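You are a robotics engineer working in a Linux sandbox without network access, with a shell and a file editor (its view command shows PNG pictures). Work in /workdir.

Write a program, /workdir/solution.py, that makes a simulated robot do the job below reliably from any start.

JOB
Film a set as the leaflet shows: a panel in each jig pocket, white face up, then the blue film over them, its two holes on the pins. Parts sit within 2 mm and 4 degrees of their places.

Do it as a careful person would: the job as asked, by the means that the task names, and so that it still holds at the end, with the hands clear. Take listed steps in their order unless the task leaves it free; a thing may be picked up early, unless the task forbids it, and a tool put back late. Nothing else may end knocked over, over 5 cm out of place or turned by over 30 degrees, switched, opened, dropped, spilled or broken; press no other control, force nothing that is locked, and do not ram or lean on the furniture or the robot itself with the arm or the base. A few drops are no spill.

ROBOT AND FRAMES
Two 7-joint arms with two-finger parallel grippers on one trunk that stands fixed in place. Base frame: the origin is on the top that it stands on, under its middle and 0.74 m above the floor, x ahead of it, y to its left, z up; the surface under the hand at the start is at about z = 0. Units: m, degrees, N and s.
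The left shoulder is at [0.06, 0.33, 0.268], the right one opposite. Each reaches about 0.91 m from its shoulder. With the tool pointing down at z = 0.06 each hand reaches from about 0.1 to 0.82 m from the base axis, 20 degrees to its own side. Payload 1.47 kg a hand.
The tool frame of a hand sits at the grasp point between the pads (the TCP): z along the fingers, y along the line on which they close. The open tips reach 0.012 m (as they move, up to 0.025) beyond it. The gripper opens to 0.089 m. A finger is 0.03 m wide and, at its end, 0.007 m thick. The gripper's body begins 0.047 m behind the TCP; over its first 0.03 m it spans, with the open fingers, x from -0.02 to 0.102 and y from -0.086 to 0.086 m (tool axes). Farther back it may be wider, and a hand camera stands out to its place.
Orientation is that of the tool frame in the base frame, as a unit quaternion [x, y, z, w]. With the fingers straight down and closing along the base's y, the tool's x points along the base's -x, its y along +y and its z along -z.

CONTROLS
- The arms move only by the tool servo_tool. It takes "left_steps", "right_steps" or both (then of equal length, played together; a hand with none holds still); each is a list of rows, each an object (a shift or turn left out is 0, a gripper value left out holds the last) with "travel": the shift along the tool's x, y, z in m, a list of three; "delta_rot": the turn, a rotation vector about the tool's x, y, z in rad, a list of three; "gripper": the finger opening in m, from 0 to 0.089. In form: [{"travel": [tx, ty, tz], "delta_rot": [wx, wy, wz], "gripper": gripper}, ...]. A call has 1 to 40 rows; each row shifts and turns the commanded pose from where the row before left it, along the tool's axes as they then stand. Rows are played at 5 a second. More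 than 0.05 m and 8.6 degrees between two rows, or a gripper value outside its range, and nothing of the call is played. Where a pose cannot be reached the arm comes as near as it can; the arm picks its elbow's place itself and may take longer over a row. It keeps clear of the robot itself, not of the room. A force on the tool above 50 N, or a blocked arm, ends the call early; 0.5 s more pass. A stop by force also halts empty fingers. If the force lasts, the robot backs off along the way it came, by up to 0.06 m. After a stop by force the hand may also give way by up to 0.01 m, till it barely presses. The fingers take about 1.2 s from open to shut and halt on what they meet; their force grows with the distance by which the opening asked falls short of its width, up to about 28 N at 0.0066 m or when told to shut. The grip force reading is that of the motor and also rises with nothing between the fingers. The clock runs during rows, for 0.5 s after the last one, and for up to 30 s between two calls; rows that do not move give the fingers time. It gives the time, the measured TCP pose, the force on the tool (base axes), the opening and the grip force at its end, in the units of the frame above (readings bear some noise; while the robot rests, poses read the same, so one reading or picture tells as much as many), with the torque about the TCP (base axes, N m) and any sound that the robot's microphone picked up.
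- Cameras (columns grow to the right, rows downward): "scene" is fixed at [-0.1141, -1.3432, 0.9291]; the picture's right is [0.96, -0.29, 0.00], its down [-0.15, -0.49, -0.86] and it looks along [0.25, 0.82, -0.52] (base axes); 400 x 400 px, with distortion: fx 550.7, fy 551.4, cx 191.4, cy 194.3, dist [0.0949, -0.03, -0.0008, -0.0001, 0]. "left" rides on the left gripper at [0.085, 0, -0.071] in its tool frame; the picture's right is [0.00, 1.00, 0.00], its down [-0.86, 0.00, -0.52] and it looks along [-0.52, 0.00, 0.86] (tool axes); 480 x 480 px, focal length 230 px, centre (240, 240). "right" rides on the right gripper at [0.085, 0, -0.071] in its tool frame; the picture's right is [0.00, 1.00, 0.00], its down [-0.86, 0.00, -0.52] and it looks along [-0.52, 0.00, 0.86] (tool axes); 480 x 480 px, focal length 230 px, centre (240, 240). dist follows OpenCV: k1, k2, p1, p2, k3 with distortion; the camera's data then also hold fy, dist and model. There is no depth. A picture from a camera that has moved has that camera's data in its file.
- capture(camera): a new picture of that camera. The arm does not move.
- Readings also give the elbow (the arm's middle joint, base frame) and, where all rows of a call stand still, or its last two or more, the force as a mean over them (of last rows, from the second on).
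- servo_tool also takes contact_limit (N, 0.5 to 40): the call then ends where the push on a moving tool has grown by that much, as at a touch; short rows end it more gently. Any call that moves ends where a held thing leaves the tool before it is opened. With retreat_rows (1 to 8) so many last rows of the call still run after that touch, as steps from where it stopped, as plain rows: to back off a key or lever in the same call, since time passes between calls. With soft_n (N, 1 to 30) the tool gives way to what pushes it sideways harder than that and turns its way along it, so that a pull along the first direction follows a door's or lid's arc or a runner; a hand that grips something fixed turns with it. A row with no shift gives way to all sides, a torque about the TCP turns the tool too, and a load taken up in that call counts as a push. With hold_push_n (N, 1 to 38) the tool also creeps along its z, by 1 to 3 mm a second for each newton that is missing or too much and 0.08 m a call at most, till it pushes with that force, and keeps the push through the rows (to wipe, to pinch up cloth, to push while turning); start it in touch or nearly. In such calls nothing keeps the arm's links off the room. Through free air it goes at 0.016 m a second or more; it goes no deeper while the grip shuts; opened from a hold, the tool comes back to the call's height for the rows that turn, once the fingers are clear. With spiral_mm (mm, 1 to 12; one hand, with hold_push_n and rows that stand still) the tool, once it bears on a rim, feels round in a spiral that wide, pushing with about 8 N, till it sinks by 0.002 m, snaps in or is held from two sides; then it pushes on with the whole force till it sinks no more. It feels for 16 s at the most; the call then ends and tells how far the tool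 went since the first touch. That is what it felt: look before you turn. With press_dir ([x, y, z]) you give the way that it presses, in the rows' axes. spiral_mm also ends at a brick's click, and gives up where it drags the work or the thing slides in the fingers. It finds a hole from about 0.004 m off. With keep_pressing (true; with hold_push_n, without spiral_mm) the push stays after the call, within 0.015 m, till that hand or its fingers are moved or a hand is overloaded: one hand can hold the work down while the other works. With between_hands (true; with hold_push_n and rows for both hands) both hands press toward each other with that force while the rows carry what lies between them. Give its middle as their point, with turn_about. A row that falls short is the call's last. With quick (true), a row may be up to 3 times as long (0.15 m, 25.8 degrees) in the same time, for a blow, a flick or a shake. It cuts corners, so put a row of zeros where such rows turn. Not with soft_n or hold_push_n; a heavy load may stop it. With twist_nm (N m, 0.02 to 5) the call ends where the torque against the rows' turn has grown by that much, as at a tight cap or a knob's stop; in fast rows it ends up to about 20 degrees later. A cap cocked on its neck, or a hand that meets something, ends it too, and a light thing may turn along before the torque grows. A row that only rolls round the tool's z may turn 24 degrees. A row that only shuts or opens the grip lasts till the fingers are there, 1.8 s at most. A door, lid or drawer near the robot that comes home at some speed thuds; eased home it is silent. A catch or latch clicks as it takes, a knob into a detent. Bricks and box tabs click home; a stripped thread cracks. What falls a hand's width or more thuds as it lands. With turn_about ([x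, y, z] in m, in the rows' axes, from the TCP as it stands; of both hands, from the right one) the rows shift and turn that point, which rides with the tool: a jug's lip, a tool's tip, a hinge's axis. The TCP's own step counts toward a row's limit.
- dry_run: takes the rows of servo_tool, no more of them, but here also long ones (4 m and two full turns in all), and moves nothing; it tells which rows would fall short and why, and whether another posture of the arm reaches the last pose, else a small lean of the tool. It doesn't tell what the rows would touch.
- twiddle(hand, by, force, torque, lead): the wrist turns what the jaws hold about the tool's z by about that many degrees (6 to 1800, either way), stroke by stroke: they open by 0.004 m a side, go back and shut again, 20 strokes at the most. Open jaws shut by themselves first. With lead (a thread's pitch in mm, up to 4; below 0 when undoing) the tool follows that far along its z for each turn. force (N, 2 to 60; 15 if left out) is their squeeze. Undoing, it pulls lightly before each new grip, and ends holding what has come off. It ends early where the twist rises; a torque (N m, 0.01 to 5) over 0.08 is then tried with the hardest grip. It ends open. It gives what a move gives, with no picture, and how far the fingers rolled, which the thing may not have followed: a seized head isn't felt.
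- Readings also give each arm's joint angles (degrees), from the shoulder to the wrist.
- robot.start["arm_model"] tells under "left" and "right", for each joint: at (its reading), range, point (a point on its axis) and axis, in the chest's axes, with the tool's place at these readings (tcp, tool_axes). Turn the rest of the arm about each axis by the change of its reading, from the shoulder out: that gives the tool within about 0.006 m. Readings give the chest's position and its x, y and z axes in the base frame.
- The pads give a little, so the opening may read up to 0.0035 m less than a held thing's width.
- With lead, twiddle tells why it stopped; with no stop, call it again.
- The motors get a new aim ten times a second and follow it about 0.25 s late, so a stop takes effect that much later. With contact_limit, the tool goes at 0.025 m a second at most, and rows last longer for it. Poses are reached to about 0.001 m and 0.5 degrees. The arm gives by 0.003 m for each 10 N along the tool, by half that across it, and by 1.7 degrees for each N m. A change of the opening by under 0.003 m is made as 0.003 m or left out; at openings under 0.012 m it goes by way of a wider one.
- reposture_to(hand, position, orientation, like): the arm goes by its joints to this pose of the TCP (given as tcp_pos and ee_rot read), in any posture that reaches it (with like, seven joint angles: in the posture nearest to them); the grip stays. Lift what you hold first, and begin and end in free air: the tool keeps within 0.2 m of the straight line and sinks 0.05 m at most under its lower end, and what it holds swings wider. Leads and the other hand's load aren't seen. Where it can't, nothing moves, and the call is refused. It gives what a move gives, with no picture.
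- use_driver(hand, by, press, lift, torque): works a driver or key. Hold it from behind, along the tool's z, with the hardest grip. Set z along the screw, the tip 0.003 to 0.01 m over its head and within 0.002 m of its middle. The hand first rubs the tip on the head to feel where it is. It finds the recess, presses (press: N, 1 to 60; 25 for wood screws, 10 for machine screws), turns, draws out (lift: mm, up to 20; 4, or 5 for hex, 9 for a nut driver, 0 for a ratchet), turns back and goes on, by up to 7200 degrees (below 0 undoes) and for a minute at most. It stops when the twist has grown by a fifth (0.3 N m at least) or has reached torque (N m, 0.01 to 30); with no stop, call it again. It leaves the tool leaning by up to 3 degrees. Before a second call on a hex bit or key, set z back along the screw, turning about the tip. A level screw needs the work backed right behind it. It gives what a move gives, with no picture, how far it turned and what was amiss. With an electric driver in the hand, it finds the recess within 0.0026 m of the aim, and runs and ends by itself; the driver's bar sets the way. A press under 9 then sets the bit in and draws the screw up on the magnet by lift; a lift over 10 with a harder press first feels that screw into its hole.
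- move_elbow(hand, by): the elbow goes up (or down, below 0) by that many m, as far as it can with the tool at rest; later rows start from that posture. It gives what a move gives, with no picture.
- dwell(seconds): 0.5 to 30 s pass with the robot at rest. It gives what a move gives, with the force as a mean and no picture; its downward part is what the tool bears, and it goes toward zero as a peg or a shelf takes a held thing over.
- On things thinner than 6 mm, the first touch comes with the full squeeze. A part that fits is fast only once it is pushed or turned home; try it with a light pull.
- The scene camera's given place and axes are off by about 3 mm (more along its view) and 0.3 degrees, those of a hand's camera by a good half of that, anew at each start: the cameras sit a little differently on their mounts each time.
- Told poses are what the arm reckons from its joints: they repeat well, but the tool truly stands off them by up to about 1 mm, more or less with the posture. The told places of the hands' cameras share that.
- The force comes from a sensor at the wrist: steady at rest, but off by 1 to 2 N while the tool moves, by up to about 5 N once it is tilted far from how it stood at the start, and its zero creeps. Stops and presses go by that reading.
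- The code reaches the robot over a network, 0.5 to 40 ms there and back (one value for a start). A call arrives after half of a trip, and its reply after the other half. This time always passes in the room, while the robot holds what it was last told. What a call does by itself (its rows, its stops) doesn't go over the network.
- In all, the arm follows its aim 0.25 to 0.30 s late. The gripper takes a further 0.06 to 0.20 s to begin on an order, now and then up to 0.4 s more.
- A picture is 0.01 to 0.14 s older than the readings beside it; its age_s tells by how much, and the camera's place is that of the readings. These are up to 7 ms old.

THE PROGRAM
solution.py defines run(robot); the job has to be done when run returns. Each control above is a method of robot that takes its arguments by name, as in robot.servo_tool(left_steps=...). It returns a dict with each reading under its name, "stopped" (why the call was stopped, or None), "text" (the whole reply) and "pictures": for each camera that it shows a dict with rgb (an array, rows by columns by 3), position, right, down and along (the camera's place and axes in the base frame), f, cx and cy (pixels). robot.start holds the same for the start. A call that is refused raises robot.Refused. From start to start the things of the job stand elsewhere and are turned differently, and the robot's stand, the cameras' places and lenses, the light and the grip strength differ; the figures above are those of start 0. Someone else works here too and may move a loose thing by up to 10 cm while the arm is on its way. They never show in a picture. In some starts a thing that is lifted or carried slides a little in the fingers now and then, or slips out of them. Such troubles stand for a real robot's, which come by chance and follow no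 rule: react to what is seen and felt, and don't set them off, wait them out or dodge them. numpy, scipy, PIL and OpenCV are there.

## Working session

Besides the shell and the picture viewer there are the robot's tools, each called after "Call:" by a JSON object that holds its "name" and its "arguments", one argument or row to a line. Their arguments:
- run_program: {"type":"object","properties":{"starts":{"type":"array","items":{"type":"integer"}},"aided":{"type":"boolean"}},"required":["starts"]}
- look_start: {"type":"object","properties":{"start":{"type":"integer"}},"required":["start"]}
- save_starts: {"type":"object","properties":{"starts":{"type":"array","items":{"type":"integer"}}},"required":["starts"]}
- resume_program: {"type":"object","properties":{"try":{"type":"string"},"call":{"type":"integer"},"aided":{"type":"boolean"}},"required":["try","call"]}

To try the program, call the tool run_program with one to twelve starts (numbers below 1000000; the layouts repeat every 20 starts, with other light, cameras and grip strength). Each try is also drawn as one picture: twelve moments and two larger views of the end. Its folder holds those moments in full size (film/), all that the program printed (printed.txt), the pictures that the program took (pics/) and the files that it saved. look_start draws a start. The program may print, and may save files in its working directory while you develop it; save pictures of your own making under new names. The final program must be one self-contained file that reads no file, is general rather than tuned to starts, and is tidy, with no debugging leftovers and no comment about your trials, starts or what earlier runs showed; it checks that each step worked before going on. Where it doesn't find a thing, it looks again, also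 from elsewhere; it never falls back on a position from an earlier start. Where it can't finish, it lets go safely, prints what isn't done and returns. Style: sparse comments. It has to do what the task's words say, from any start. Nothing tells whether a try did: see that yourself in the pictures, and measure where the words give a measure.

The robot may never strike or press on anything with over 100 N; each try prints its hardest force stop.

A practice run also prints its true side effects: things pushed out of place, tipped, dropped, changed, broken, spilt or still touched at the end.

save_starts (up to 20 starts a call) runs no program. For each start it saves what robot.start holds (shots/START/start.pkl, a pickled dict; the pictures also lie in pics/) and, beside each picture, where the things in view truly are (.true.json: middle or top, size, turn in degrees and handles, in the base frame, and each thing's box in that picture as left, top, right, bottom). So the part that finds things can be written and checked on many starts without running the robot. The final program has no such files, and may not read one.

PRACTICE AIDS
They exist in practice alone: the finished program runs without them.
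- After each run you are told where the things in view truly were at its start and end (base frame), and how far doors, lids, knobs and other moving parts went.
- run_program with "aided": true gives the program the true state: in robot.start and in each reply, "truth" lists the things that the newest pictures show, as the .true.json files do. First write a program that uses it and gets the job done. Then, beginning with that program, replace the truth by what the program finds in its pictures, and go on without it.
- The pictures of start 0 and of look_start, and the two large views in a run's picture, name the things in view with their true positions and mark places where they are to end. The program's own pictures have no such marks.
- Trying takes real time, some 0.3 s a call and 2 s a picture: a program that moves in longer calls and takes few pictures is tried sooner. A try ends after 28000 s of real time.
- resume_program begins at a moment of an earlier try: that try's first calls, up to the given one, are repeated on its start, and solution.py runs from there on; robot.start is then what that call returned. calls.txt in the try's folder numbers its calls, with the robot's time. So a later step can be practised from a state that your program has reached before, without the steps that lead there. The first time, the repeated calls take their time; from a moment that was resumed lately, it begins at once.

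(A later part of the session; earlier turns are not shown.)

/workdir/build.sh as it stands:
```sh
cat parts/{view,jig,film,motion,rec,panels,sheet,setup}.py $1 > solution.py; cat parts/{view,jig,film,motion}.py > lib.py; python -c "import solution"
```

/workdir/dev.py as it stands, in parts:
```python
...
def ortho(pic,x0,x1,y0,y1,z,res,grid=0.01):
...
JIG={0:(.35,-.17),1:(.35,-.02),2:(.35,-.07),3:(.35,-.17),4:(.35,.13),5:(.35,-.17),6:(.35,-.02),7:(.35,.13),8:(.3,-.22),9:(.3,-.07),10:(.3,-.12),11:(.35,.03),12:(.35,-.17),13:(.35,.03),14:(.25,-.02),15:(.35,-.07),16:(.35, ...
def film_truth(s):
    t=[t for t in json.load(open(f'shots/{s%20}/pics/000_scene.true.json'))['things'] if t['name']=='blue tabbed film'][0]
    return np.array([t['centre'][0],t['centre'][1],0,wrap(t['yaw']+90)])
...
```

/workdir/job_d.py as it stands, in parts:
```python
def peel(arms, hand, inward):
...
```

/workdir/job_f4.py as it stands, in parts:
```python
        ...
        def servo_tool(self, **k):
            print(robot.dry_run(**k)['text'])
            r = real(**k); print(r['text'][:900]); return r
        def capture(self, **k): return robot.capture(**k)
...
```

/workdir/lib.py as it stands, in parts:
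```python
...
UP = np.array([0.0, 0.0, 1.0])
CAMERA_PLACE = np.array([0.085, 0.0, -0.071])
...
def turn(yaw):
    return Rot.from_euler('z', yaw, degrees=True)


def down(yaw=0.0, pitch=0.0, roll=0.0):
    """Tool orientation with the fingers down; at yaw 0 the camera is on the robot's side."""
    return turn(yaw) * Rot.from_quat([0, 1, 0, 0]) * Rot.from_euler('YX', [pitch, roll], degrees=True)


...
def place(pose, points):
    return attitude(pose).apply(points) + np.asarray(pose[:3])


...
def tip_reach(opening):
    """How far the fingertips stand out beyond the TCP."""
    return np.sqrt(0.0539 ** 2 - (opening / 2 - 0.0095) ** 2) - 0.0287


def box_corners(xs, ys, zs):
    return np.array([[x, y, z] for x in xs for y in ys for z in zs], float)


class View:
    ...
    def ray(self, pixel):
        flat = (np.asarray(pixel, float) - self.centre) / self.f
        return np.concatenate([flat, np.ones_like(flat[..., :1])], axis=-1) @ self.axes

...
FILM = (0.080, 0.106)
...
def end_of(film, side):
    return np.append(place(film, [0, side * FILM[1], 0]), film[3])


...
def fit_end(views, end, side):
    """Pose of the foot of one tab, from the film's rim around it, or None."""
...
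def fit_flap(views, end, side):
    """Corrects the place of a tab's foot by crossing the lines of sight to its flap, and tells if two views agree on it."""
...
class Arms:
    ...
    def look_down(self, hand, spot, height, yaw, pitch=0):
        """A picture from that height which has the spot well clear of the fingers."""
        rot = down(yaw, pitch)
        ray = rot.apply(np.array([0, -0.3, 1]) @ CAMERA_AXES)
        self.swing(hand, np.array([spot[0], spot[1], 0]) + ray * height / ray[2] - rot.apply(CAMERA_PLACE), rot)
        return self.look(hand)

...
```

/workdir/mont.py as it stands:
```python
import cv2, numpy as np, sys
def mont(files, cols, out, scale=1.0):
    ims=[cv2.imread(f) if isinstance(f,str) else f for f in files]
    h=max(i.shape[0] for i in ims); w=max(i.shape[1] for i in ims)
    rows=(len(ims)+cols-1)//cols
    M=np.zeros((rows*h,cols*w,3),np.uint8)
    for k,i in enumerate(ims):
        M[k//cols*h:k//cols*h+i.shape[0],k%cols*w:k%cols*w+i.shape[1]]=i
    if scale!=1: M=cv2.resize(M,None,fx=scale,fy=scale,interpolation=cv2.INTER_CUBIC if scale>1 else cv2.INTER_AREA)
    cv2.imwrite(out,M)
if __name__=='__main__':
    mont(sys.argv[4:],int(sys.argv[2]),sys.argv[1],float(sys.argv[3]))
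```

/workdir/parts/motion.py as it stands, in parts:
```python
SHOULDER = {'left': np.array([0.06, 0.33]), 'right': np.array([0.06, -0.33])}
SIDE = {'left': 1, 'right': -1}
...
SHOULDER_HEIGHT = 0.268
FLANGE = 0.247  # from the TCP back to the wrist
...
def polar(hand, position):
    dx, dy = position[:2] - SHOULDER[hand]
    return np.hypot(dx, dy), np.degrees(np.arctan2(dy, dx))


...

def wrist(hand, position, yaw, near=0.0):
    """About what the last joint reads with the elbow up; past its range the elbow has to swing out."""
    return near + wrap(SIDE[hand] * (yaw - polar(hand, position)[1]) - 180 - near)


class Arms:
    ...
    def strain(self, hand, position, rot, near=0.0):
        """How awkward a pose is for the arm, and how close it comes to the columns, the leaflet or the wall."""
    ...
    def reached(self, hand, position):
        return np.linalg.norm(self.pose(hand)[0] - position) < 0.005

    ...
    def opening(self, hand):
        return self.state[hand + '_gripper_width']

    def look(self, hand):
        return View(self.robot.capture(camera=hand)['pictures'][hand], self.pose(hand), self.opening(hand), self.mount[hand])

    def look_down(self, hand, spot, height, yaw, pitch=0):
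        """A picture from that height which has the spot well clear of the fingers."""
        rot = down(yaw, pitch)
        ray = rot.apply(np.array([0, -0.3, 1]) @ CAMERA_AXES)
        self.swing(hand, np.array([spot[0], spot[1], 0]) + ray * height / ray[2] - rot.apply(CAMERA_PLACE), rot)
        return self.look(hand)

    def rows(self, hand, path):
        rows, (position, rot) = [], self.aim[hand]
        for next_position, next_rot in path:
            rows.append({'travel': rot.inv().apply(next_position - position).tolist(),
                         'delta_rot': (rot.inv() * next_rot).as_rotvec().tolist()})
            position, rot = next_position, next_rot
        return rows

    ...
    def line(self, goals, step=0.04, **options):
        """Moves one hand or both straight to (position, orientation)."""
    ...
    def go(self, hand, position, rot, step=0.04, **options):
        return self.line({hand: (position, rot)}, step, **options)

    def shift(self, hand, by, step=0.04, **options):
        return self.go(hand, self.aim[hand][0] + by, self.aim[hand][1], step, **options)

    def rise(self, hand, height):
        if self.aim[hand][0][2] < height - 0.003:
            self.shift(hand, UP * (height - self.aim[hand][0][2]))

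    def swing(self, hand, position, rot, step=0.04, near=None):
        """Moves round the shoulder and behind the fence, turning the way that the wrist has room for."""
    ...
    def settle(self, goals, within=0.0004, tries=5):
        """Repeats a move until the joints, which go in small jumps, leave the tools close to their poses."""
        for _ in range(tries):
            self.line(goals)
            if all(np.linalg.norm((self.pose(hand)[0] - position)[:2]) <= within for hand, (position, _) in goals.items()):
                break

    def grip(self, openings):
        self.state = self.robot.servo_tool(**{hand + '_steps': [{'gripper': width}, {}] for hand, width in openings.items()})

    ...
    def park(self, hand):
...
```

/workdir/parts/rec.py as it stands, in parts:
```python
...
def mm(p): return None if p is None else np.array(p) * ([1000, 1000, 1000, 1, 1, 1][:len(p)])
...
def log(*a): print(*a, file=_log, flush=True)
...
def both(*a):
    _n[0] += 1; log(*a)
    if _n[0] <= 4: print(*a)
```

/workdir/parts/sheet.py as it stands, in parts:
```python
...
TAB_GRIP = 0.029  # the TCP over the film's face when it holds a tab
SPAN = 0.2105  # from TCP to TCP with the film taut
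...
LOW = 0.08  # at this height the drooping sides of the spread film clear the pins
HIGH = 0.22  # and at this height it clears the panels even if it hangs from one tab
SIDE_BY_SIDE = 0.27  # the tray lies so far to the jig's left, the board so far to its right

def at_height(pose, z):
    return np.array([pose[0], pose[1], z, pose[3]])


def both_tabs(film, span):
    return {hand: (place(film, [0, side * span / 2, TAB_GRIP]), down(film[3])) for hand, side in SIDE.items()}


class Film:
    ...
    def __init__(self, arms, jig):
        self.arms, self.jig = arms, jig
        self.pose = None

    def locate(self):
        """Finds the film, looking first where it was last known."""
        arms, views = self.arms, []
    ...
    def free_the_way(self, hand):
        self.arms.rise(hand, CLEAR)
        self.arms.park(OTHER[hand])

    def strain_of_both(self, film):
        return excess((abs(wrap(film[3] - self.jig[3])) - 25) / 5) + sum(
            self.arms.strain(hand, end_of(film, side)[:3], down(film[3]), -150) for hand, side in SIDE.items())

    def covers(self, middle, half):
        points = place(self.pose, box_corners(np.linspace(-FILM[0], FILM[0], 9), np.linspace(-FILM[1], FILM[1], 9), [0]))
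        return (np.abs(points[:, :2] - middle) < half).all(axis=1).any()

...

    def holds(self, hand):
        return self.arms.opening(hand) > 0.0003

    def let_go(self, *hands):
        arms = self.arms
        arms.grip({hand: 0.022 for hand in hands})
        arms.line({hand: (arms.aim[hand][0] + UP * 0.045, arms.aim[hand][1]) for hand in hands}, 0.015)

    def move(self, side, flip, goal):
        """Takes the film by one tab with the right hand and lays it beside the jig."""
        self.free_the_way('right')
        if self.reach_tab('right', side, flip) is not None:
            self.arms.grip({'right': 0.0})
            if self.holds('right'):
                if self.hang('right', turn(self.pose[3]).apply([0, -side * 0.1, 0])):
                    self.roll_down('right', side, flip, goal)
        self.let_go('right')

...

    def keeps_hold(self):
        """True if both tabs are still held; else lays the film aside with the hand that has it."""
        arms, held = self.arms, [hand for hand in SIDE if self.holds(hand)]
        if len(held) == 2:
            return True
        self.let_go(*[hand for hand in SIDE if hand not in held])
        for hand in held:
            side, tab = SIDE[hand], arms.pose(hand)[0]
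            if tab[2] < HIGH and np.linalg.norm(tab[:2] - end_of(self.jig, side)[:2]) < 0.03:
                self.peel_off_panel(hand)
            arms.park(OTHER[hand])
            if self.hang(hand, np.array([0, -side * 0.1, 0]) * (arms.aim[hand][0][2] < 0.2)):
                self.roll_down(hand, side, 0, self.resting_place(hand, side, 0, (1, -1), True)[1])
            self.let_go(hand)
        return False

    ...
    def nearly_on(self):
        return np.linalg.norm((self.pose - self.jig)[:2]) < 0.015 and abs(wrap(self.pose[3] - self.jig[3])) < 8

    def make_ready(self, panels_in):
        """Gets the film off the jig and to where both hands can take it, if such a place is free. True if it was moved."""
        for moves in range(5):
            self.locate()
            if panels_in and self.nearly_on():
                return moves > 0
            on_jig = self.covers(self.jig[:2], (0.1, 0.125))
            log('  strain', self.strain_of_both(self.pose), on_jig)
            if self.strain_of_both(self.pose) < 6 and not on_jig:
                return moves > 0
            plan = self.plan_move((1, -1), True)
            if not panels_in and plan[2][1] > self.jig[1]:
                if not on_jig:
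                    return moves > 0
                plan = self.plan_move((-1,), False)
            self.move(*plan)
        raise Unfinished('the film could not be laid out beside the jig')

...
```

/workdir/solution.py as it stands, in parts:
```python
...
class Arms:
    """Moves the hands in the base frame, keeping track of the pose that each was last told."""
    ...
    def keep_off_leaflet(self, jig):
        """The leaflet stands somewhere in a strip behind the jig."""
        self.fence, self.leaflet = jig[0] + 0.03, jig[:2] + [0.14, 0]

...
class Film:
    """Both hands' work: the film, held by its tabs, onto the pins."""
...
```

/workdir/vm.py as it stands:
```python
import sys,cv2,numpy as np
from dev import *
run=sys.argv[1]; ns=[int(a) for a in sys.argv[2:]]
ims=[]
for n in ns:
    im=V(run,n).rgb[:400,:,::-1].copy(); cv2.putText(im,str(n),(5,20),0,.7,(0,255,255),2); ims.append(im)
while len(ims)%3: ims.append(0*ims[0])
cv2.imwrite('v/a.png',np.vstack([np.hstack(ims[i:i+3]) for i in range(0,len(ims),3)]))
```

```bash
cd /workdir && python - <<'E'
s=open('parts/motion.py').read()
s=s.replace('''def wrist(hand''','''def within_reach(hand, position, rot):
    """The position, drawn towards the shoulder as far as it takes to keep the arm bent."""
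    out = position - rot.apply([0, 0, FLANGE]) - [*SHOULDER[hand], SHOULDER_HEIGHT]
    room = np.sqrt(0.68 ** 2 - out[2] ** 2) / np.linalg.norm(out[:2])
    return position - out * [1, 1, 0] * max(1 - room, 0)


def wrist(hand''')
s=s.replace('''        self.swing(hand, np.array([spot[0], spot[1], 0]) + ray * height / ray[2] - rot.apply(CAMERA_PLACE), rot)
''','''        position = np.array([spot[0], spot[1], 0]) + ray * height / ray[2] - rot.apply(CAMERA_PLACE)
        self.swing(hand, within_reach(hand, position, rot), rot)
''')
s=s.replace('''        if self.aim[hand][0][2] < height - 0.003:
            self.shift(hand, UP * (height - self.aim[hand][0][2]))
''','''        position, rot = self.aim[hand]
        if position[2] < height - 0.003:
            self.go(hand, within_reach(hand, np.append(position[:2], height), rot), rot)
''')
s=s.replace('''    def grip(self''','''    def pull(self, shifts):
        """One small step of a pull that gives way sideways; False if it was stopped."""
        goals = {hand: (self.aim[hand][0] + shift, self.aim[hand][1]) for hand, shift in shifts.items()}
        self.state = self.robot.servo_tool(**{hand + '_steps': self.rows(hand, [goal]) for hand, goal in goals.items()})
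        for hand, goal in goals.items():
            self.aim[hand] = self.pose(hand) if self.state['stopped'] else goal
        return not self.state['stopped']

    def grip(self''')
open('parts/motion.py','w').write(s)

s=open('parts/sheet.py').read()
s=s.replace("HIGH = 0.22  # and at this height it clears the panels even if it hangs from one tab\n",
"HIGH = 0.2  # and at this height it clears them even if it hangs from one tab\nCARRY = 0.19  # no higher over the table: the further it falls, the harder it sticks\n")
s=s.replace('''        self.pose = None

    def locate''','''        self.pose = None
        self.tried = []

    def locate''')
a=s.index('    def covers'); b=s.index('    def holds')
s=s[:a]+'''    def covers_jig(self, film, margin=0.0):
        points = place(film, box_corners(np.linspace(-FILM[0], FILM[0], 9), np.linspace(-FILM[1], FILM[1], 9), [0]))
        return (np.abs(points[:, :2] - self.jig[:2]) < np.add((0.095, 0.12), margin)).all(axis=1).any()

    def resting_place(self, hand, side, flip, sides, for_both):
        """The best pose beside the jig for laying the film down with that hold on it, and its cost."""
        options = []
        for beside, dx, dy, yaw in itertools.product(sides, (-0.09, -0.06, -0.03, 0, 0.02), (-0.035, -0.02, 0), (-24, -12, 0, 12, 24)):
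            goal = self.jig + [dx, beside * (SIDE_BY_SIDE + dy), 0.01, yaw]
            if self.covers_jig(goal, 0.008):
                continue
            start, end = end_of(goal, -0.4 * side)[:3], end_of(goal, side)[:3]
            near = wrist(hand, end, goal[3] + flip)
            laying = sum(self.arms.strain(hand, position, down(goal[3] + flip), near) for position in (start + UP * 0.2, end))
            uneven = abs(dx) * 10 + abs(dy) * 10 + abs(yaw) / 30 + 4.5 * (beside > 0)
            options.append((laying + uneven + for_both * self.strain_of_both(goal), goal))
        return min(options, key=lambda option: option[0])

    def plan_move(self, sides, for_both):
        """The easiest tab, way of holding it and resting place."""
        options = []
        for side, flip in itertools.product((1, -1), (0, 180)):
            tab = end_of(self.pose, side)[:3]
            cost, goal = self.resting_place('right', side, flip, sides, for_both)
            cost += 10 * sum(np.linalg.norm((tab - other)[:2]) < 0.02 for other in self.tried)
            options.append((cost + self.arms.strain('right', tab, down(self.pose[3] + flip)), side, flip, goal))
        log('  plans', [(round(float(o[0]), 1), o[1], o[2], mm(o[3]).round().tolist()) for o in sorted(options, key=lambda option: option[0])[:1]])
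        return min(options, key=lambda option: option[0])[1:]

    def reach_tab(self, hand, side, flip=0, near=None):
        """Brings the open fingers down beside a tab without pressing the film, which would stick fast. Gives its foot, or None."""
        arms, foot, views = self.arms, end_of(self.pose, side), []
        rot = down(foot[3] + flip)
        arms.grip({hand: 0.04})
        arms.swing(hand, within_reach(hand, np.append(foot[:2], max(arms.aim[hand][0][2], 0.15)), rot), rot, near=near)
        lean = min((15, 0), key=lambda pitch: arms.strain(hand, foot[:3] + UP * 0.14, down(foot[3] + flip, pitch)) - pitch / 10)
        for height, pitch in ((0.14, lean), (0.07, lean - 15), (0.11, lean + 5), (0.08, lean - 22)):
            rot = down(foot[3] + flip, pitch)
            arms.go(hand, within_reach(hand, place(foot, [0, -side * 0.004, height]), rot), rot)
            views.append(arms.look(hand))
            foot, sure = fit_flap(views, foot, side)
            rim = fit_end(views, foot, side)
            foot[3] = foot[3] if rim is None else rim[3]
            log('  end', hand, mm(rim), mm(foot), sure)
            if sure:
                break
        else:
            return None
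        rot = down(foot[3] + flip)
        arms.go(hand, foot[:3] + UP * 0.06, rot)
        if not arms.reached(hand, foot[:3] + UP * 0.06):
            return None
        if not arms.go(hand, foot[:3] + UP * TAB_GRIP, rot, 0.003, contact_limit=3.0):
            foot[2] = arms.pose(hand)[0][2] - tip_reach(0.04)
            both('  touched', mm(foot))
        arms.settle({hand: (foot[:3] + UP * TAB_GRIP, rot)}, 0.001, 2)
        return foot

'''+s[b:]
a=s.index('    def move('); b=s.index('    def keeps_hold')
s=s[:a]+'''    def peel(self, ways, height):
        """Raises the held tabs to that height, each hand drifting along its way and yielding to the film's sideways pull."""
        arms = self.arms
        starts = {hand: arms.pose(hand)[0][2] for hand in ways}
        for _ in range(80):
            shifts = {}
            for hand, way in ways.items():
                force, z = arms.force(hand) - self.idle[hand], arms.pose(hand)[0][2]
                if np.linalg.norm(force) > 35 or not self.holds(hand):
                    return False
                step = min(0.004 if z - starts[hand] < 0.015 or np.linalg.norm(force) > 4 else 0.01, max(height + TAB_GRIP - z, 0))
                shifts[hand] = step * (UP + way * min((z - starts[hand]) / 0.03, 1)) + force * [0.0003, 0.0003, 0]
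            if np.linalg.norm(force) > 6: log('    peel', [(round(1000 * arms.pose(h)[0][2]), (arms.force(h) - self.idle[h]).round().tolist()) for h in ways])
            if all(shift[2] < 0.002 for shift in shifts.values()):
                return True
            if not arms.pull(shifts):
                return False
        return False

    def pinch(self, *hands):
        self.idle = {hand: self.arms.force(hand) for hand in SIDE}
        self.arms.grip({hand: 0.0 for hand in hands})
        return all(self.holds(hand) for hand in hands)

    def move(self, side, flip, goal):
        """Takes the film by one tab with the right hand and lays it beside the jig."""
        self.free_the_way('right')
        self.tried.append(end_of(self.pose, side)[:3])
        if self.reach_tab('right', side, flip) is not None and self.pinch('right'):
            if self.hang('right', turn(self.pose[3]).apply([0, -side * 0.11, 0])):
                self.roll_down('right', side, flip, goal)
        self.let_go('right')

    def hang(self, hand, inward):
        """Peels the film off from its held end and draws it back behind the fence."""
        arms = self.arms
        position, rot = arms.aim[hand]
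        top = position + inward
        radius = polar(hand, top)[0]
        top[:2] += (top[:2] - SHOULDER[hand]) * (np.clip(radius, 0.23, 0.64) / radius - 1)
        if not self.peel({hand: (top - position) / CARRY}, CARRY):
            return False
        position = arms.aim[hand][0]
        return arms.go(hand, np.array([min(position[0], arms.fence), *position[1:]]), rot, 0.02)

    def roll_down(self, hand, side, flip, goal):
        """Lays the hanging film from its free end on, drawing it straight."""
        arms, yaw = self.arms, goal[3] + flip
        start, end = end_of(goal, -0.35 * side)[:3], end_of(goal, side)[:3]
        if self.holds(hand):
            arms.swing(hand, np.append(start[:2], arms.aim[hand][0][2]), down(yaw), 0.02, wrist(hand, end, yaw))
        if self.holds(hand):
            arms.go(hand, np.append(start[:2], CARRY + TAB_GRIP), down(yaw), 0.015)
            arms.go(hand, end_of(goal, 0.8 * side)[:3] + UP * (TAB_GRIP + 0.022), down(yaw), 0.012)
        if self.holds(hand):
            arms.go(hand, end + UP * (TAB_GRIP + 0.004), down(yaw), 0.003, contact_limit=4.0)
            self.pose = goal
        else:
            self.pose = np.append(arms.pose(hand)[0][:2], goal[2:])
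        log('  laid', arms.opening(hand), arms.force(hand), mm(arms.pose(hand)[0] - end))

    def lift(self):
        """Peels the film off with a tab in each hand and brings it, a little slack, over the jig."""
        arms, ends = self.arms, {}
        for hand in SIDE:
            arms.park(hand)
        for hand, side in SIDE.items():
            ends[hand] = self.reach_tab(hand, side, near=-150)
            if ends[hand] is None:
                return self.let_go(*ends)
        if not self.pinch(*SIDE):
            return self.let_go(*SIDE)
        start = (ends['left'] + ends['right']) / 2
        freed = self.peel({hand: turn(start[3]).apply([0, -side * 0.2, 0]) for hand, side in SIDE.items()}, LOW)
        if not self.keeps_hold():
            return False
        if not freed:
            return self.let_go(*SIDE)
        route = [(at_height(start, LOW), 0.005)]
        if not self.nearly_on():
            tops = [at_height(start + share * (self.jig - start), HIGH) for share in (0, 0.15, 0.3, 0.45)]
            top = min(tops, key=lambda top: self.strain_of_both(top) + 20 * np.linalg.norm((top - start)[:2]))
            route += [(top, 0.02), (at_height(self.jig, HIGH), 0.02)]
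        for pose, step in route + [(at_height(self.jig, LOW), 0.02)]:
            arms.line(both_tabs(pose, SPAN - 0.005), step)
            log('  lift', mm(pose).round(), [(arms.opening(hand), arms.force(hand)) for hand in SIDE])
            if not self.keeps_hold():
                return False
        return True

'''+s[b:]
s=s.replace("if tab[2] < HIGH and","if tab[2] < CARRY and")
s=s.replace("np.array([0, -side * 0.1, 0]) * (arms.aim[hand][0][2] < 0.2)","np.array([0, -side * 0.11, 0])")
s=s.replace("on_jig = self.covers(self.jig[:2], (0.1, 0.125))","on_jig = self.covers_jig(self.pose)")
s=s.replace("        self.tried = []\n","        self.tried, self.idle = [], None\n")
open('parts/sheet.py','w').write(s)
E
bash build.sh; cat t10.py
```

```text
from dev import *
import solution as S
class R: pass
for s in range(20):
    st=pickle.load(open(f'shots/{s}/start.pkl','rb'))
    r=R(); r.start=st
    a=S.Arms(r); jig=np.array([*JIG[s],0,0]); a.keep_off_leaflet(jig)
    f=S.Film(a,jig); f.pose=film_truth(s)
    c=[min(f.resting_place('right',side,flip,(b,),True)[0]+a.strain('right',S.end_of(f.pose,side)[:3],S.down(f.pose[3]+flip)) for side in (1,-1) for flip in (0,180)) for b in (-1,1)]
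    print(s,JIG[s],mm(f.pose).round(),'covers',f.covers(jig[:2],(0.1,0.125)),'strain',round(f.strain_of_both(f.pose),1),'board/tray',np.round(c,1))
```

```bash
cd /workdir && cat > t10.py <<'E'
from dev import *
import solution as S
class R: pass
for s in range(20):
    st=pickle.load(open(f'shots/{s}/start.pkl','rb'))
    r=R(); r.start=st
    a=S.Arms(r); jig=np.array([*JIG[s],0,0]); a.keep_off_leaflet(jig)
    f=S.Film(a,jig); f.pose=film_truth(s)
    c=[min(f.resting_place('right',side,flip,(b,),True)[0]+a.strain('right',S.end_of(f.pose,side)[:3],S.down(f.pose[3]+flip)) for side in (1,-1) for flip in (0,180)) for b in (-1,1)]
    side,flip,g=f.plan_move((1,-1),True)
    print(s,JIG[s],mm(f.pose).round()[[0,1,3]],'J'*bool(f.covers_jig(f.pose)),round(f.strain_of_both(f.pose)),np.round(c,1),side,flip,mm(g-jig).round()[[0,1,3]],'sb %.1f'%f.strain_of_both(g),'rl %.3f rr %.3f'%(S.polar('left',S.end_of(g,1))[0],S.polar('right',S.end_of(g,-1))[0]))
E
python t10.py
```

```text
0 (0.35, -0.17) [ 259. -183.   21.] J 2 [11.6  4.5] 1 0 [  0. 270.   0.] sb 0.0 rl 0.315 rr 0.435
1 (0.35, -0.02) [ 216. -538. -171.]  1044 [0.8 9.6] 1 0 [   0. -250.  -12.] sb 0.2 rl 0.586 rr 0.271
2 (0.35, -0.07) [ 618. -460.   84.]  268 [2.5 6.1] 1 0 [   0. -270.  -24.] sb 1.0 rl 0.663 rr 0.269
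3 (0.35, -0.17) [ 153. -578. -145.]  764 [11.6  4.5] 1 0 [  0. 270.   0.] sb 0.0 rl 0.315 rr 0.435
4 (0.35, 0.13) [ 194. -142.  -13.]  42 [ 0.  61.3] 1 0 [   0. -270.    0.] sb 0.0 rl 0.465 rr 0.302
5 (0.35, -0.17) [ 171. -493.   80.]  228 [11.3  4.5] -1 0 [  0. 270.   0.] sb 0.0 rl 0.315 rr 0.435
6 (0.35, -0.02) [ 522. -535.   17.]  78 [0.9 6.4] 1 0 [   0. -250.  -12.] sb 0.2 rl 0.586 rr 0.271
7 (0.35, 0.13) [ 595. -350. -115.]  466 [ 0.4 39.9] -1 180 [ -30. -270.    0.] sb 0.0 rl 0.447 rr 0.273
8 (0.3, -0.22) [  22. -554. -121.]  489 [21.   4.5] 1 0 [  0. 270.   0.] sb 0.0 rl 0.296 rr 0.364
9 (0.3, -0.07) [ 554. -449.  -64.]  168 [4.2 6.2] -1 180 [  20. -250.  -12.] sb 1.7 rl 0.615 rr 0.256
10 (0.3, -0.12) [  30. -561.  -45.]  103 [5.9 4.6] -1 0 [  0. 270.   0.] sb 0.1 rl 0.251 rr 0.444
11 (0.35, 0.03) [ 560. -441.   46.]  77 [ 0.4 12.8] -1 0 [   0. -270.  -12.] sb 0.0 rl 0.561 rr 0.268
12 (0.35, -0.17) [ 166. -550.   19.]  66 [11.3  4.5] -1 0 [  0. 270.   0.] sb 0.0 rl 0.315 rr 0.435
13 (0.35, 0.03) [ 222. -357. -175.]  996 [ 3.3 22.5] 1 0 [   0. -270.  -12.] sb 0.0 rl 0.561 rr 0.268
14 (0.25, -0.02) [ 409. -361.   83.]  187 [ 9.  14.3] 1 180 [  20. -250.   12.] sb 5.6 rl 0.531 rr 0.236
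15 (0.35, -0.07) [ 465. -599.   88.]  352 [1.8 4.8] 1 0 [   0. -270.  -24.] sb 1.0 rl 0.663 rr 0.269
16 (0.35, 0.03) [ 436. -498.  -70.]  173 [ 0.4 12.8] -1 0 [   0. -270.  -12.] sb 0.0 rl 0.561 rr 0.268
17 (0.3, -0.12) [  21. -545. -137.]  668 [6.1 4.6] 1 0 [  0. 270.   0.] sb 0.1 rl 0.251 rr 0.444
18 (0.35, -0.17) [ 145. -473.   92.]  297 [12.2  5.3] -1 0 [  0. 270.   0.] sb 0.0 rl 0.315 rr 0.435
19 (0.25, -0.07) [ -13. -539.   56.]  181 [9.9 7.2] -1 0 [ 20. 250. -12.] sb 1.9 rl 0.237 rr 0.448
```

```bash
cd /workdir && python - <<'E'
from dev import *
ims=[]
for run in ('041_start12','041_start10'):
    pic=pickle.load(open(glob.glob(f'runs/{run}/v000*')[0],'rb'))[0]
    ims.append(ortho(pic,-0.15,0.5,-0.45,0.4,0.0,0.0013,0.05))
cv2.imwrite('v/a.png',np.hstack(ims))
E
```

```text
(no output)
```

View /workdir/v/a.png

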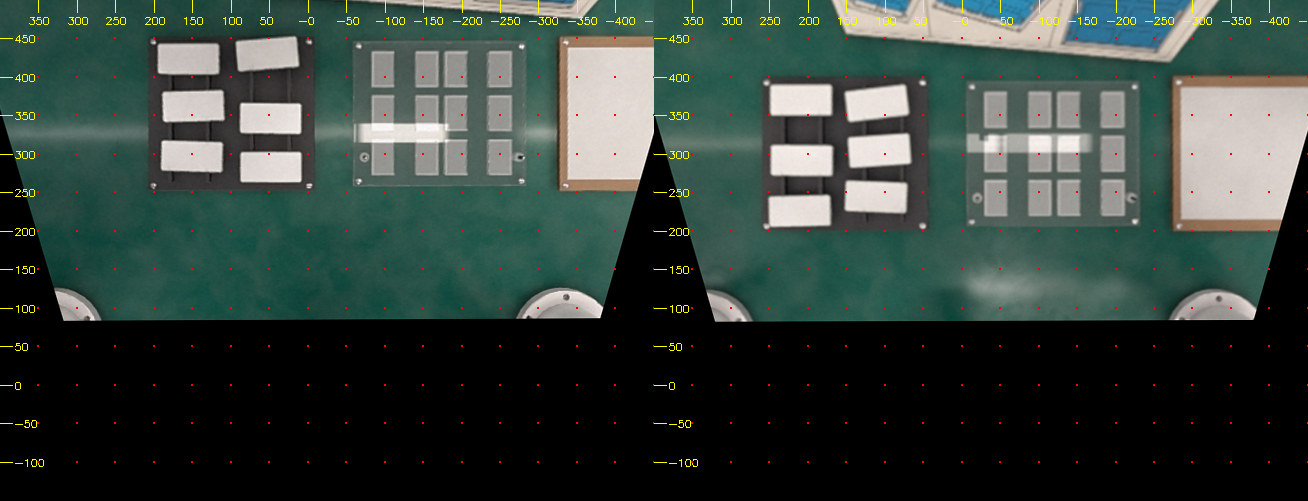

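```bash
cd /workdir && cat > job_a.py <<'E'

def run(robot):
    arms = Arms(robot)
    jig = np.array([0.35, -0.17, 0, 0])
    arms.keep_off_leaflet(jig)
    arms.look_down('left', (0.12, 0.0), 0.42, 0, 0)
    arms.park('left')
    for x, y, yaw in ((0.17, 0, 0), (0.12, 0, 0), (0.09, 0, 0), (0.12, -0.02, 12)):
        film = np.array([x, y, 0.0, yaw])
        log('film', film)
        for hand, side in SIDE.items():
            foot = end_of(film, side)[:3]
            arms.grip({hand: 0.04})
            arms.swing(hand, foot + UP * 0.33, down(yaw), near=-150)
            out = []
            for h, pitch in ((0.14, 15), (0.07, 0), (0.035, 0)):
                arms.go(hand, foot + UP * h, down(yaw, pitch))
                out.append(round(1000 * np.linalg.norm(arms.pose(hand)[0] - foot - UP * h), 1))
            log(hand, out, arms.state[hand + '_joint angles'], mm(arms.state[hand + '_elbow']).round())
        cv2.imwrite('p%02d.png' % (x * 100 + yaw), robot.capture(camera='scene')['pictures']['scene']['rgb'][:, :, ::-1])
        for pose in (at_height(film, LOW), at_height(film, HIGH), at_height(jig, HIGH)):
            log(arms.line(both_tabs(pose, SPAN), 0.02), [round(1000 * np.linalg.norm(arms.pose(h)[0] - both_tabs(pose, SPAN)[h][0]), 1) for h in SIDE])
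        for hand in SIDE: arms.park(hand)
E
bash build.sh job_a.py
```

```text
(no output)
```

Call:
{"name": "resume_program", "arguments": {
  "try": "041_start12",
  "call": 5
}}

```text
start 12: the program ran to its end; ended at 163 s after 76 calls; force stops 0; side effects: none; picture: runs/052_start12/film.png
truly, at the start (base frame, m): framed light panel middle [0.419, 0.151, 0.014], turned -90.0 degrees; framed light panel middle [0.425, 0.051, 0.014], turned -85.0 degrees; framed light panel middle [0.359, 0.145, 0.014], turned -88.0 degrees; framed light panel middle [0.343, 0.047, 0.014], turned -91.0 degrees; framed light panel middle [0.295, 0.147, 0.014], turned -92.0 degrees; framed light panel middle [0.282, 0.047, 0.014], turned -90.0 degrees; blue tabbed film middle [0.166, -0.55, 0.013], turned -71.0 degrees; filming leaflet middle [0.586, -0.151, 0.133], turned -95.0 degrees
truly, at the end (base frame, m): framed light panel middle [0.419, 0.151, 0.014], turned -90.0 degrees; framed light panel middle [0.425, 0.051, 0.014], turned -85.0 degrees; framed light panel middle [0.359, 0.145, 0.014], turned -88.0 degrees; framed light panel middle [0.343, 0.047, 0.014], turned -91.0 degrees; framed light panel middle [0.295, 0.147, 0.014], turned -92.0 degrees; framed light panel middle [0.282, 0.047, 0.014], turned -90.0 degrees; blue tabbed film middle [0.166, -0.55, 0.013], turned -71.0 degrees
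```

```bash
cd /workdir && grep -v "view" runs/052_start12/log.txt | cut -c1-220 | head -50; python - <<'E'
from dev import *
pic=pickle.load(open(glob.glob('runs/052_start12/v000*')[0],'rb'))[0]
a=ortho(pic,-0.15,0.37,-0.4,0.4,0.0,0.0013,0.05)
cv2.imwrite('v/a.png',np.hstack([a[:400],cv2.imread('runs/052_start12/p12.png')]))
E
```

```text
film [0.17 0.   0.   0.  ]
left [np.float64(1.9), np.float64(0.4), np.float64(0.7)] [25.6, -22.3, 49.3, 171.4, 36.7, 28.6, -140.7] [-29. 329. 552.]
right [np.float64(0.6), np.float64(0.9), np.float64(0.8)] [67.4, -17.2, -4.7, 173.0, -3.2, 24.3, -114.2] [  50. -365.  563.]
True [np.float64(1.1), np.float64(0.5)]
True [np.float64(0.3), np.float64(0.9)]
True [np.float64(0.7), np.float64(0.8)]
film [0.12 0.   0.   0.  ]
left [np.float64(1.6), np.float64(0.9), np.float64(0.6)] [47.2, -24.7, 38.7, 175.1, 33.2, 28.6, -126.4] [-22. 370. 551.]
right [np.float64(1.1), np.float64(1.1), np.float64(0.5)] [50.0, -24.0, 35.0, 175.3, 29.5, 28.0, -123.8] [ -14. -372.  553.]
True [np.float64(0.7), np.float64(0.6)]
True [np.float64(0.2), np.float64(1.2)]
True [np.float64(2.1), np.float64(0.9)]
film [0.09 0.   0.   0.  ]
left [np.float64(1.3), np.float64(0.6), np.float64(0.5)] [58.0, -25.5, 35.1, 176.2, 31.1, 28.8, -117.5] [-12. 388. 551.]
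right [np.float64(0.2), np.float64(0.2), np.float64(0.8)] [57.5, -25.4, 35.4, 176.2, 31.5, 28.8, -117.9] [ -13. -387.  551.]
True [np.float64(0.9), np.float64(0.8)]
True [np.float64(0.3), np.float64(0.5)]
True [np.float64(1.7), np.float64(1.1)]
film [ 0.12 -0.02  0.   12.  ]
left [np.float64(0.5), np.float64(0.3), np.float64(0.5)] [42.1, -22.8, 49.9, 171.2, 37.7, 29.4, -112.2] [-28. 356. 551.]
right [np.float64(1.6), np.float64(1.0), np.float64(0.7)] [49.2, -26.1, 28.7, 177.6, 26.1, 28.3, -139.7] [ -16. -380.  551.]
True [np.float64(1.0), np.float64(0.4)]
True [np.float64(0.4), np.float64(0.7)]
True [np.float64(1.4), np.float64(0.2)]
```

View /workdir/v/a.png

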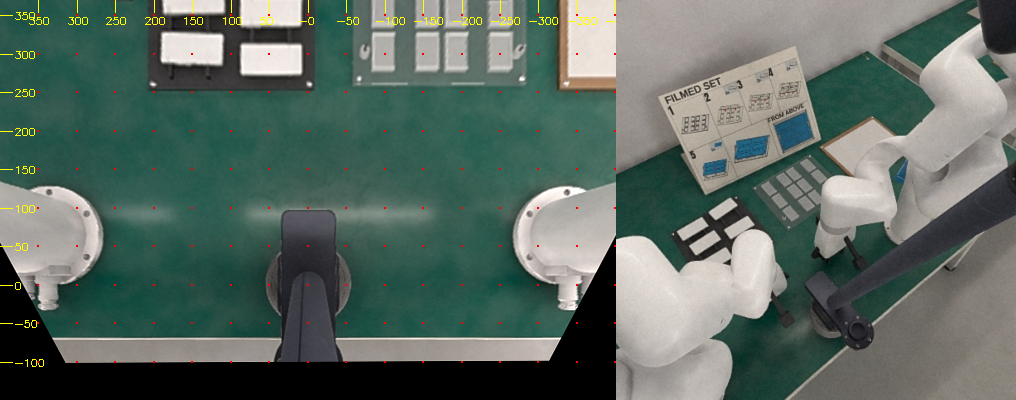

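```bash
cd /workdir && bash build.sh && cat > ls.sh <<'E'
for d in runs/$1_*; do echo "== $d"; grep -v "view\|short\|^panel\|held\|touch \|placed\|choose\|  down\|  lay \|^cal\|^mount\|^pin\|^seated\|^jig\|  end\|  lift\|^end" $d/log.txt | cut -c1-${2:-130} | head -${3:-16}; done
E
```

```text
(no output)
```

Call:
{"name": "run_program", "arguments": {
  "starts": [10,11,15,2,0]
}}

```text
start 10: the program ran to its end; ended at 394 s after 317 calls; force stops 0; side effects: none; picture: runs/053_start10/film.png
truly, at the start (base frame, m): framed light panel middle [0.369, 0.201, 0.014], turned -90.0 degrees; framed light panel middle [0.364, 0.105, 0.014], turned -83.0 degrees; framed light panel middle [0.292, 0.2, 0.014], turned -90.0 degrees; framed light panel middle [0.305, 0.102, 0.014], turned -86.0 degrees; framed light panel middle [0.228, 0.203, 0.014], turned -89.0 degrees; framed light panel middle [0.246, 0.106, 0.014], turned -92.0 degrees; blue tabbed film middle [0.03, -0.561, 0.013], turned -135.0 degrees; filming leaflet middle [0.533, -0.071, 0.133], turned -95.0 degrees
truly, at the end (base frame, m): blue tabbed film middle [0.301, -0.121, 0.028], turned -90.0 degrees
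  [short] left [244.9  -73.76  64.25] 54.6 0.3 stopped in row 7 (left hand): the held thing left the tool; the commanded pose is now the  [-49.7, -41.0, 109.7, 123.3, 30.9, 64.8, 130.2]
  LOST
  [short] right [300.29  65.17  61.  ] 5.6 1.8  [6.3, 23.0, 52.9, 128.8, -28.5, 39.4, -102.2]
Done: six panels are seated and the film lies on both pins.

start 11: the program ran to its end; ended at 366 s after 300 calls; force stops 0; side effects: none; picture: runs/053_start11/film.png
truly, at the start (base frame, m): framed light panel middle [0.419, 0.351, 0.014], turned -90.0 degrees; framed light panel middle [0.415, 0.253, 0.014], turned -94.0 degrees; framed light panel middle [0.349, 0.352, 0.014], turned -92.0 degrees; framed light panel middle [0.35, 0.246, 0.014], turned -91.0 degrees; framed light panel middle [0.277, 0.343, 0.014], turned -84.0 degrees; framed light panel middle [0.282, 0.247, 0.014], turned -90.0 degrees; blue tabbed film middle [0.56, -0.441, 0.013], turned -44.0 degrees; filming leaflet middle [0.573, 0.04, 0.133], turned -91.0 degrees
truly, at the end (base frame, m): blue tabbed film middle [0.35, 0.029, 0.028], turned -90.0 degrees
Done: six panels are seated and the film lies on both pins.

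start 15: the program ran to its end; ended at 381 s after 325 calls; force stops 0; side effects: none; picture: runs/053_start15/film.png
truly, at the start (base frame, m): framed light panel middle [0.419, 0.251, 0.014], turned -90.0 degrees; framed light panel middle [0.415, 0.155, 0.014], turned -88.0 degrees; framed light panel middle [0.349, 0.252, 0.014], turned -92.0 degrees; framed light panel middle [0.349, 0.152, 0.014], turned -95.0 degrees; framed light panel middle [0.283, 0.252, 0.014], turned -88.0 degrees; framed light panel middle [0.288, 0.148, 0.014], turned -90.0 degrees; blue tabbed film middle [0.465, -0.599, 0.013], turned -2.0 degrees; filming leaflet middle [0.595, -0.096, 0.133], turned -89.0 degrees
truly, at the end (base frame, m): blue tabbed film middle [0.35, -0.07, 0.028], turned -90.0 degrees
Done: six panels are seated and the film lies on both pins.

start 2: the program ran to its end; ended at 539 s after 551 calls; force stops 0; side effects: none; picture: runs/053_start2/film.png
truly, at the start (base frame, m): framed light panel middle [0.419, 0.251, 0.014], turned -90.0 degrees; framed light panel middle [0.417, 0.155, 0.014], turned -80.0 degrees; framed light panel middle [0.349, 0.253, 0.014], turned -92.0 degrees; framed light panel middle [0.346, 0.157, 0.014], turned -94.0 degrees; framed light panel middle [0.283, 0.252, 0.014], turned -88.0 degrees; framed light panel middle [0.286, 0.154, 0.014], turned -91.0 degrees; blue tabbed film middle [0.618, -0.46, 0.013], turned -6.0 degrees; filming leaflet middle [0.625, -0.052, 0.133], turned -89.0 degrees
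truly, at the end (base frame, m): blue tabbed film middle [0.35, -0.071, 0.029], turned -90.0 degrees
  [short] left [388.14 -30.   329.42] 4.2 0.3  [20.5, 11.7, 25.4, 85.7, 5.8, 93.9, -134.3]
  [short] right [ 387.3 -262.1  104.2] 5.3 0.6  [28.2, -14.7, -17.8, 154.7, -7.2, 39.7, -139.4]
  no fit in hand
Done: six panels are seated and the film lies on both pins.

start 0: the program ran to its end; ended at 168 s after 123 calls; force stops 0; side effects: none; picture: runs/053_start0/film.png
truly, at the start (base frame, m): framed light panel middle [0.409, 0.145, 0.014], turned -87.0 degrees; framed light panel middle [0.417, 0.051, 0.014], turned -95.0 degrees; framed light panel middle [0.345, 0.151, 0.014], turned -95.0 degrees; framed light panel middle [0.358, 0.05, 0.014], turned -92.0 degrees; framed light panel middle [0.276, 0.148, 0.014], turned -92.0 degrees; framed light panel middle [0.287, 0.05, 0.014], turned -88.0 degrees; blue tabbed film middle [0.259, -0.183, 0.022], turned -69.0 degrees; filming leaflet middle [0.603, -0.077, 0.133], turned -88.0 degrees
truly, at the end (base frame, m): framed light panel middle [0.409, 0.145, 0.014], turned -87.0 degrees; framed light panel middle [0.417, 0.051, 0.014], turned -95.0 degrees; framed light panel middle [0.345, 0.151, 0.014], turned -95.0 degrees; framed light panel middle [0.358, 0.05, 0.014], turned -92.0 degrees; framed light panel middle [0.276, 0.148, 0.014], turned -92.0 degrees; framed light panel middle [0.287, 0.05, 0.014], turned -88.0 degrees; blue tabbed film middle [0.259, -0.18, 0.023], turned -69.0 degrees
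  touched [ 295.59 -280.98   14.53   22.51]
  touched [ 295.66 -280.79   14.53   22.56]
Not done: the film could not be laid out beside the jig
```

```bash
cd /workdir && grep -v "view\|short\|^panel\|held\|touch \|placed\|choose\|  down\|^cal\|^mount\|^pin\|^jig" runs/053_start0/log.txt | cut -c1-140 | head -44; echo; grep -v "view\|^panel\|held\|touch \|placed\|choose\|  down\|^cal\|^mount\|^pin\|^jig\|  lay \|  end" runs/053_start2/log.txt | cut -c1-170 | head -44
```

```text
film 0.41 [ 264. -264.    5.  -90.] None
film 0.19 [ 264. -316.    5.  -90.] None
film 0.78 [ 258. -180.    5.   22.] [ 258.49 -181.      2.22   21.43]
  strain 2.13574225579747 True
  plans [(4.5, 1, 0, [350.0, 100.0, 10.0, 0.0])]
  plans [(0.4, 1, 0, [350.0, -440.0, 10.0, 0.0])]
  end right [218.79 -82.01   3.25  21.09] [219.6  -81.86   2.21  21.09] False
  end right [219.28 -82.04   3.58  21.17] [218.42 -82.53   6.49  21.17] True
    peel [(35, [4.0, -5.0, 0.0])]
    peel [(35, [5.0, 2.0, -15.0])]
    peel [(35, [5.0, 6.0, -24.0])]
    peel [(36, [4.0, 3.0, -30.0])]
    peel [(39, [-2.0, 4.0, -31.0])]
    peel [(44, [-2.0, -2.0, -30.0])]
    peel [(49, [-2.0, -2.0, -30.0])]
    peel [(53, [-3.0, 3.0, -31.0])]
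film 0.74 [ 258.49 -181.      5.     22.  ] [ 258.04 -180.75    4.56   21.37]
  strain 2.156260597997791 True
  plans [(5.0, -1, 0, [350.0, 100.0, 10.0, 0.0])]
  plans [(0.5, -1, 0, [350.0, -440.0, 10.0, 0.0])]
  end right [ 296.01 -281.55    4.26   21.74] [ 296.38 -281.19    4.28   21.74] False
  end right [ 295.51 -280.38    4.75   22.51] [ 295.59 -280.98    6.14   22.51] True
  touched [ 295.59 -280.98   14.53   22.51]
    peel [(44, [-6.0, 22.0, 4.0])]
    peel [(44, [2.0, 2.0, -9.0])]
    peel [(44, [7.0, 2.0, -22.0])]
    peel [(44, [8.0, 3.0, -33.0])]
film 0.74 [ 258.04 -180.75    5.     22.  ] [ 257.91 -180.44    4.42   21.42]
  strain 2.1483636706870737 True
  plans [(14.5, 1, 0, [350.0, 100.0, 10.0, 0.0])]
  plans [(10.4, 1, 0, [350.0, -440.0, 10.0, 0.0])]
  end right [218.87 -82.38   3.41  21.14] [219.16 -82.85   4.29  21.14] False
  end right [219.18 -82.28   3.31  21.15] [218.65 -82.76   5.72  21.15] True
    peel [(35, [4.0, -5.0, 1.0])]
    peel [(35, [3.0, 2.0, -12.0])]
    peel [(35, [2.0, 6.0, -22.0])]
    peel [(36, [3.0, 6.0, -28.0])]
    peel [(38, [3.0, 5.0, -30.0])]
    peel [(40, [1.0, 3.0, -31.0])]
    peel [(45, [-2.0, -1.0, -31.0])]
    peel [(51, [-2.0, -2.0, -31.0])]
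film 0.74 [ 257.91 -180.44    5.     22.  ] [ 258.06 -180.31    4.53   21.26]
  strain 2.1297360201974556 True
  plans [(15.0, -1, 0, [350.0, 100.0, 10.0, 0.0])]

  [short] left [388.14 -30.   329.42] 4.2 0.3  [20.5, 11.7, 25.4, 85.7, 5.8, 93.9, -134.3]
film 0.86 [ 616. -460.    5.   86.] [ 618.63 -458.52    0.84   84.11]
  strain 267.9636598639753 False
  plans [(2.8, 1, 0, [352.0, -342.0, 10.0, -24.0])]
    peel [(94, [5.0, -1.0, -6.0])]
    peel [(98, [5.0, -1.0, -7.0])]
  laid 0.0007 [1.1 7.  3.5] [ -7.81 -16.94  49.2 ]
  [short] right [ 387.3 -262.1  104.2] 5.3 0.6  [28.2, -14.7, -17.8, 154.7, -7.2, 39.7, -139.4]
film 0.87 [ 348. -350.    5.  -26.] [ 347.66 -351.56    8.42  -24.1 ]
  strain 1.7547818439147453 False
seated [False, False, False, False, False, False] [array([419., 252.,  15.,   0.]), array([418., 156.,  15.,  10.]), array([350., 253.,  15.,  -2.]), array([347., 157.,  
  no fit in hand
seated [np.True_, np.True_, np.True_, np.True_, np.True_, np.True_] []
film 0.87 [ 347.66 -351.56    5.    -26.  ] [ 348.22 -352.75    6.33  -24.08]
  strain 1.8709213784723988 False
    peel [(36, [1.0, -5.0, -4.0]), (38, [4.0, 1.0, -8.0])]
    peel [(38, [0.0, -3.0, -7.0]), (40, [4.0, -2.0, -12.0])]
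    peel [(39, [0.0, -0.0, -14.0]), (43, [4.0, 2.0, -15.0])]
    peel [(44, [0.0, -4.0, -18.0]), (46, [4.0, 3.0, -17.0])]
    peel [(46, [-1.0, -2.0, -18.0]), (52, [-5.0, -0.0, -5.0])]
    peel [(59, [-4.0, 3.0, -7.0]), (57, [0.0, 4.0, -9.0])]
    peel [(62, [-1.0, -5.0, -11.0]), (61, [2.0, 4.0, -10.0])]
    peel [(66, [-0.0, -6.0, -12.0]), (64, [2.0, 4.0, -11.0])]
    peel [(70, [-3.0, -3.0, -12.0]), (68, [4.0, 4.0, -12.0])]
    peel [(72, [-1.0, -6.0, -14.0]), (72, [2.0, 4.0, -12.0])]
    peel [(76, [-2.0, -5.0, -14.0]), (75, [4.0, 5.0, -14.0])]
    peel [(78, [-2.0, -5.0, -15.0]), (79, [2.0, 6.0, -15.0])]
    peel [(81, [-1.0, -7.0, -17.0]), (81, [4.0, 5.0, -17.0])]
  lift [ 349. -353.   80.  -24.] [(0.0007, array([ 0.4,  0.2, -0.4])), (0.0007, array([0.1, 0.3, 0. ]))]
  lift [ 349. -311.  200.  -20.] [(0.0007, array([ 1. ,  0. , -0.3])), (0.0012, array([-0.7,  0.4, -0.2]))]
  lift [351. -70. 200.   0.] [(0.0007, array([ 1.1, -0.1, -0.1])), (0.0007, array([-0.3,  0.4,  0.1]))]
  lift [351. -70.  80.   0.] [(0.0007, array([ 0.7,  0.2, -0.1])), (0.0007, array([-0.1,  0.7,  0. ]))]
  check {1: array([], dtype=float64), -1: array([0.99])}
  check {1: array([], dtype=float64), -1: array([0.99, 0.85])}
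  check {1: array([], dtype=float64), -1: array([0.99, 0.85])}
  check {1: array([], dtype=float64), -1: array([0.99, 0.85, 0.69])}
film 0.85 [350.77 -69.95   5.    -2.  ] [349.93 -70.79  20.1   -0.46]
  lift [350. -71.  80.  -0.] [(0.0007, array([0.6, 4.5, 0.1])), (0.0007, array([ 1. , -3.6, -0.2]))]
  lift [351. -70.  80.   0.] [(0.0007, array([0.9, 5.4, 0. ])), (0.0007, array([ 0.5, -4.7,  0. ]))]
  check {1: array([0.63]), -1: array([0.46])}
end [array([220., 531., 328.]), array([ 220., -530.,  329.])]
```

```bash
cd /workdir && python vm.py 053_start0 1 2 3 5 6 8; python - <<'E'
import cv2
a=cv2.imread('/workdir/v/a.png'); cv2.imwrite('/workdir/v/a.png', cv2.resize(a,None,fx=.9,fy=.9))
E
```

```text
(no output)
```

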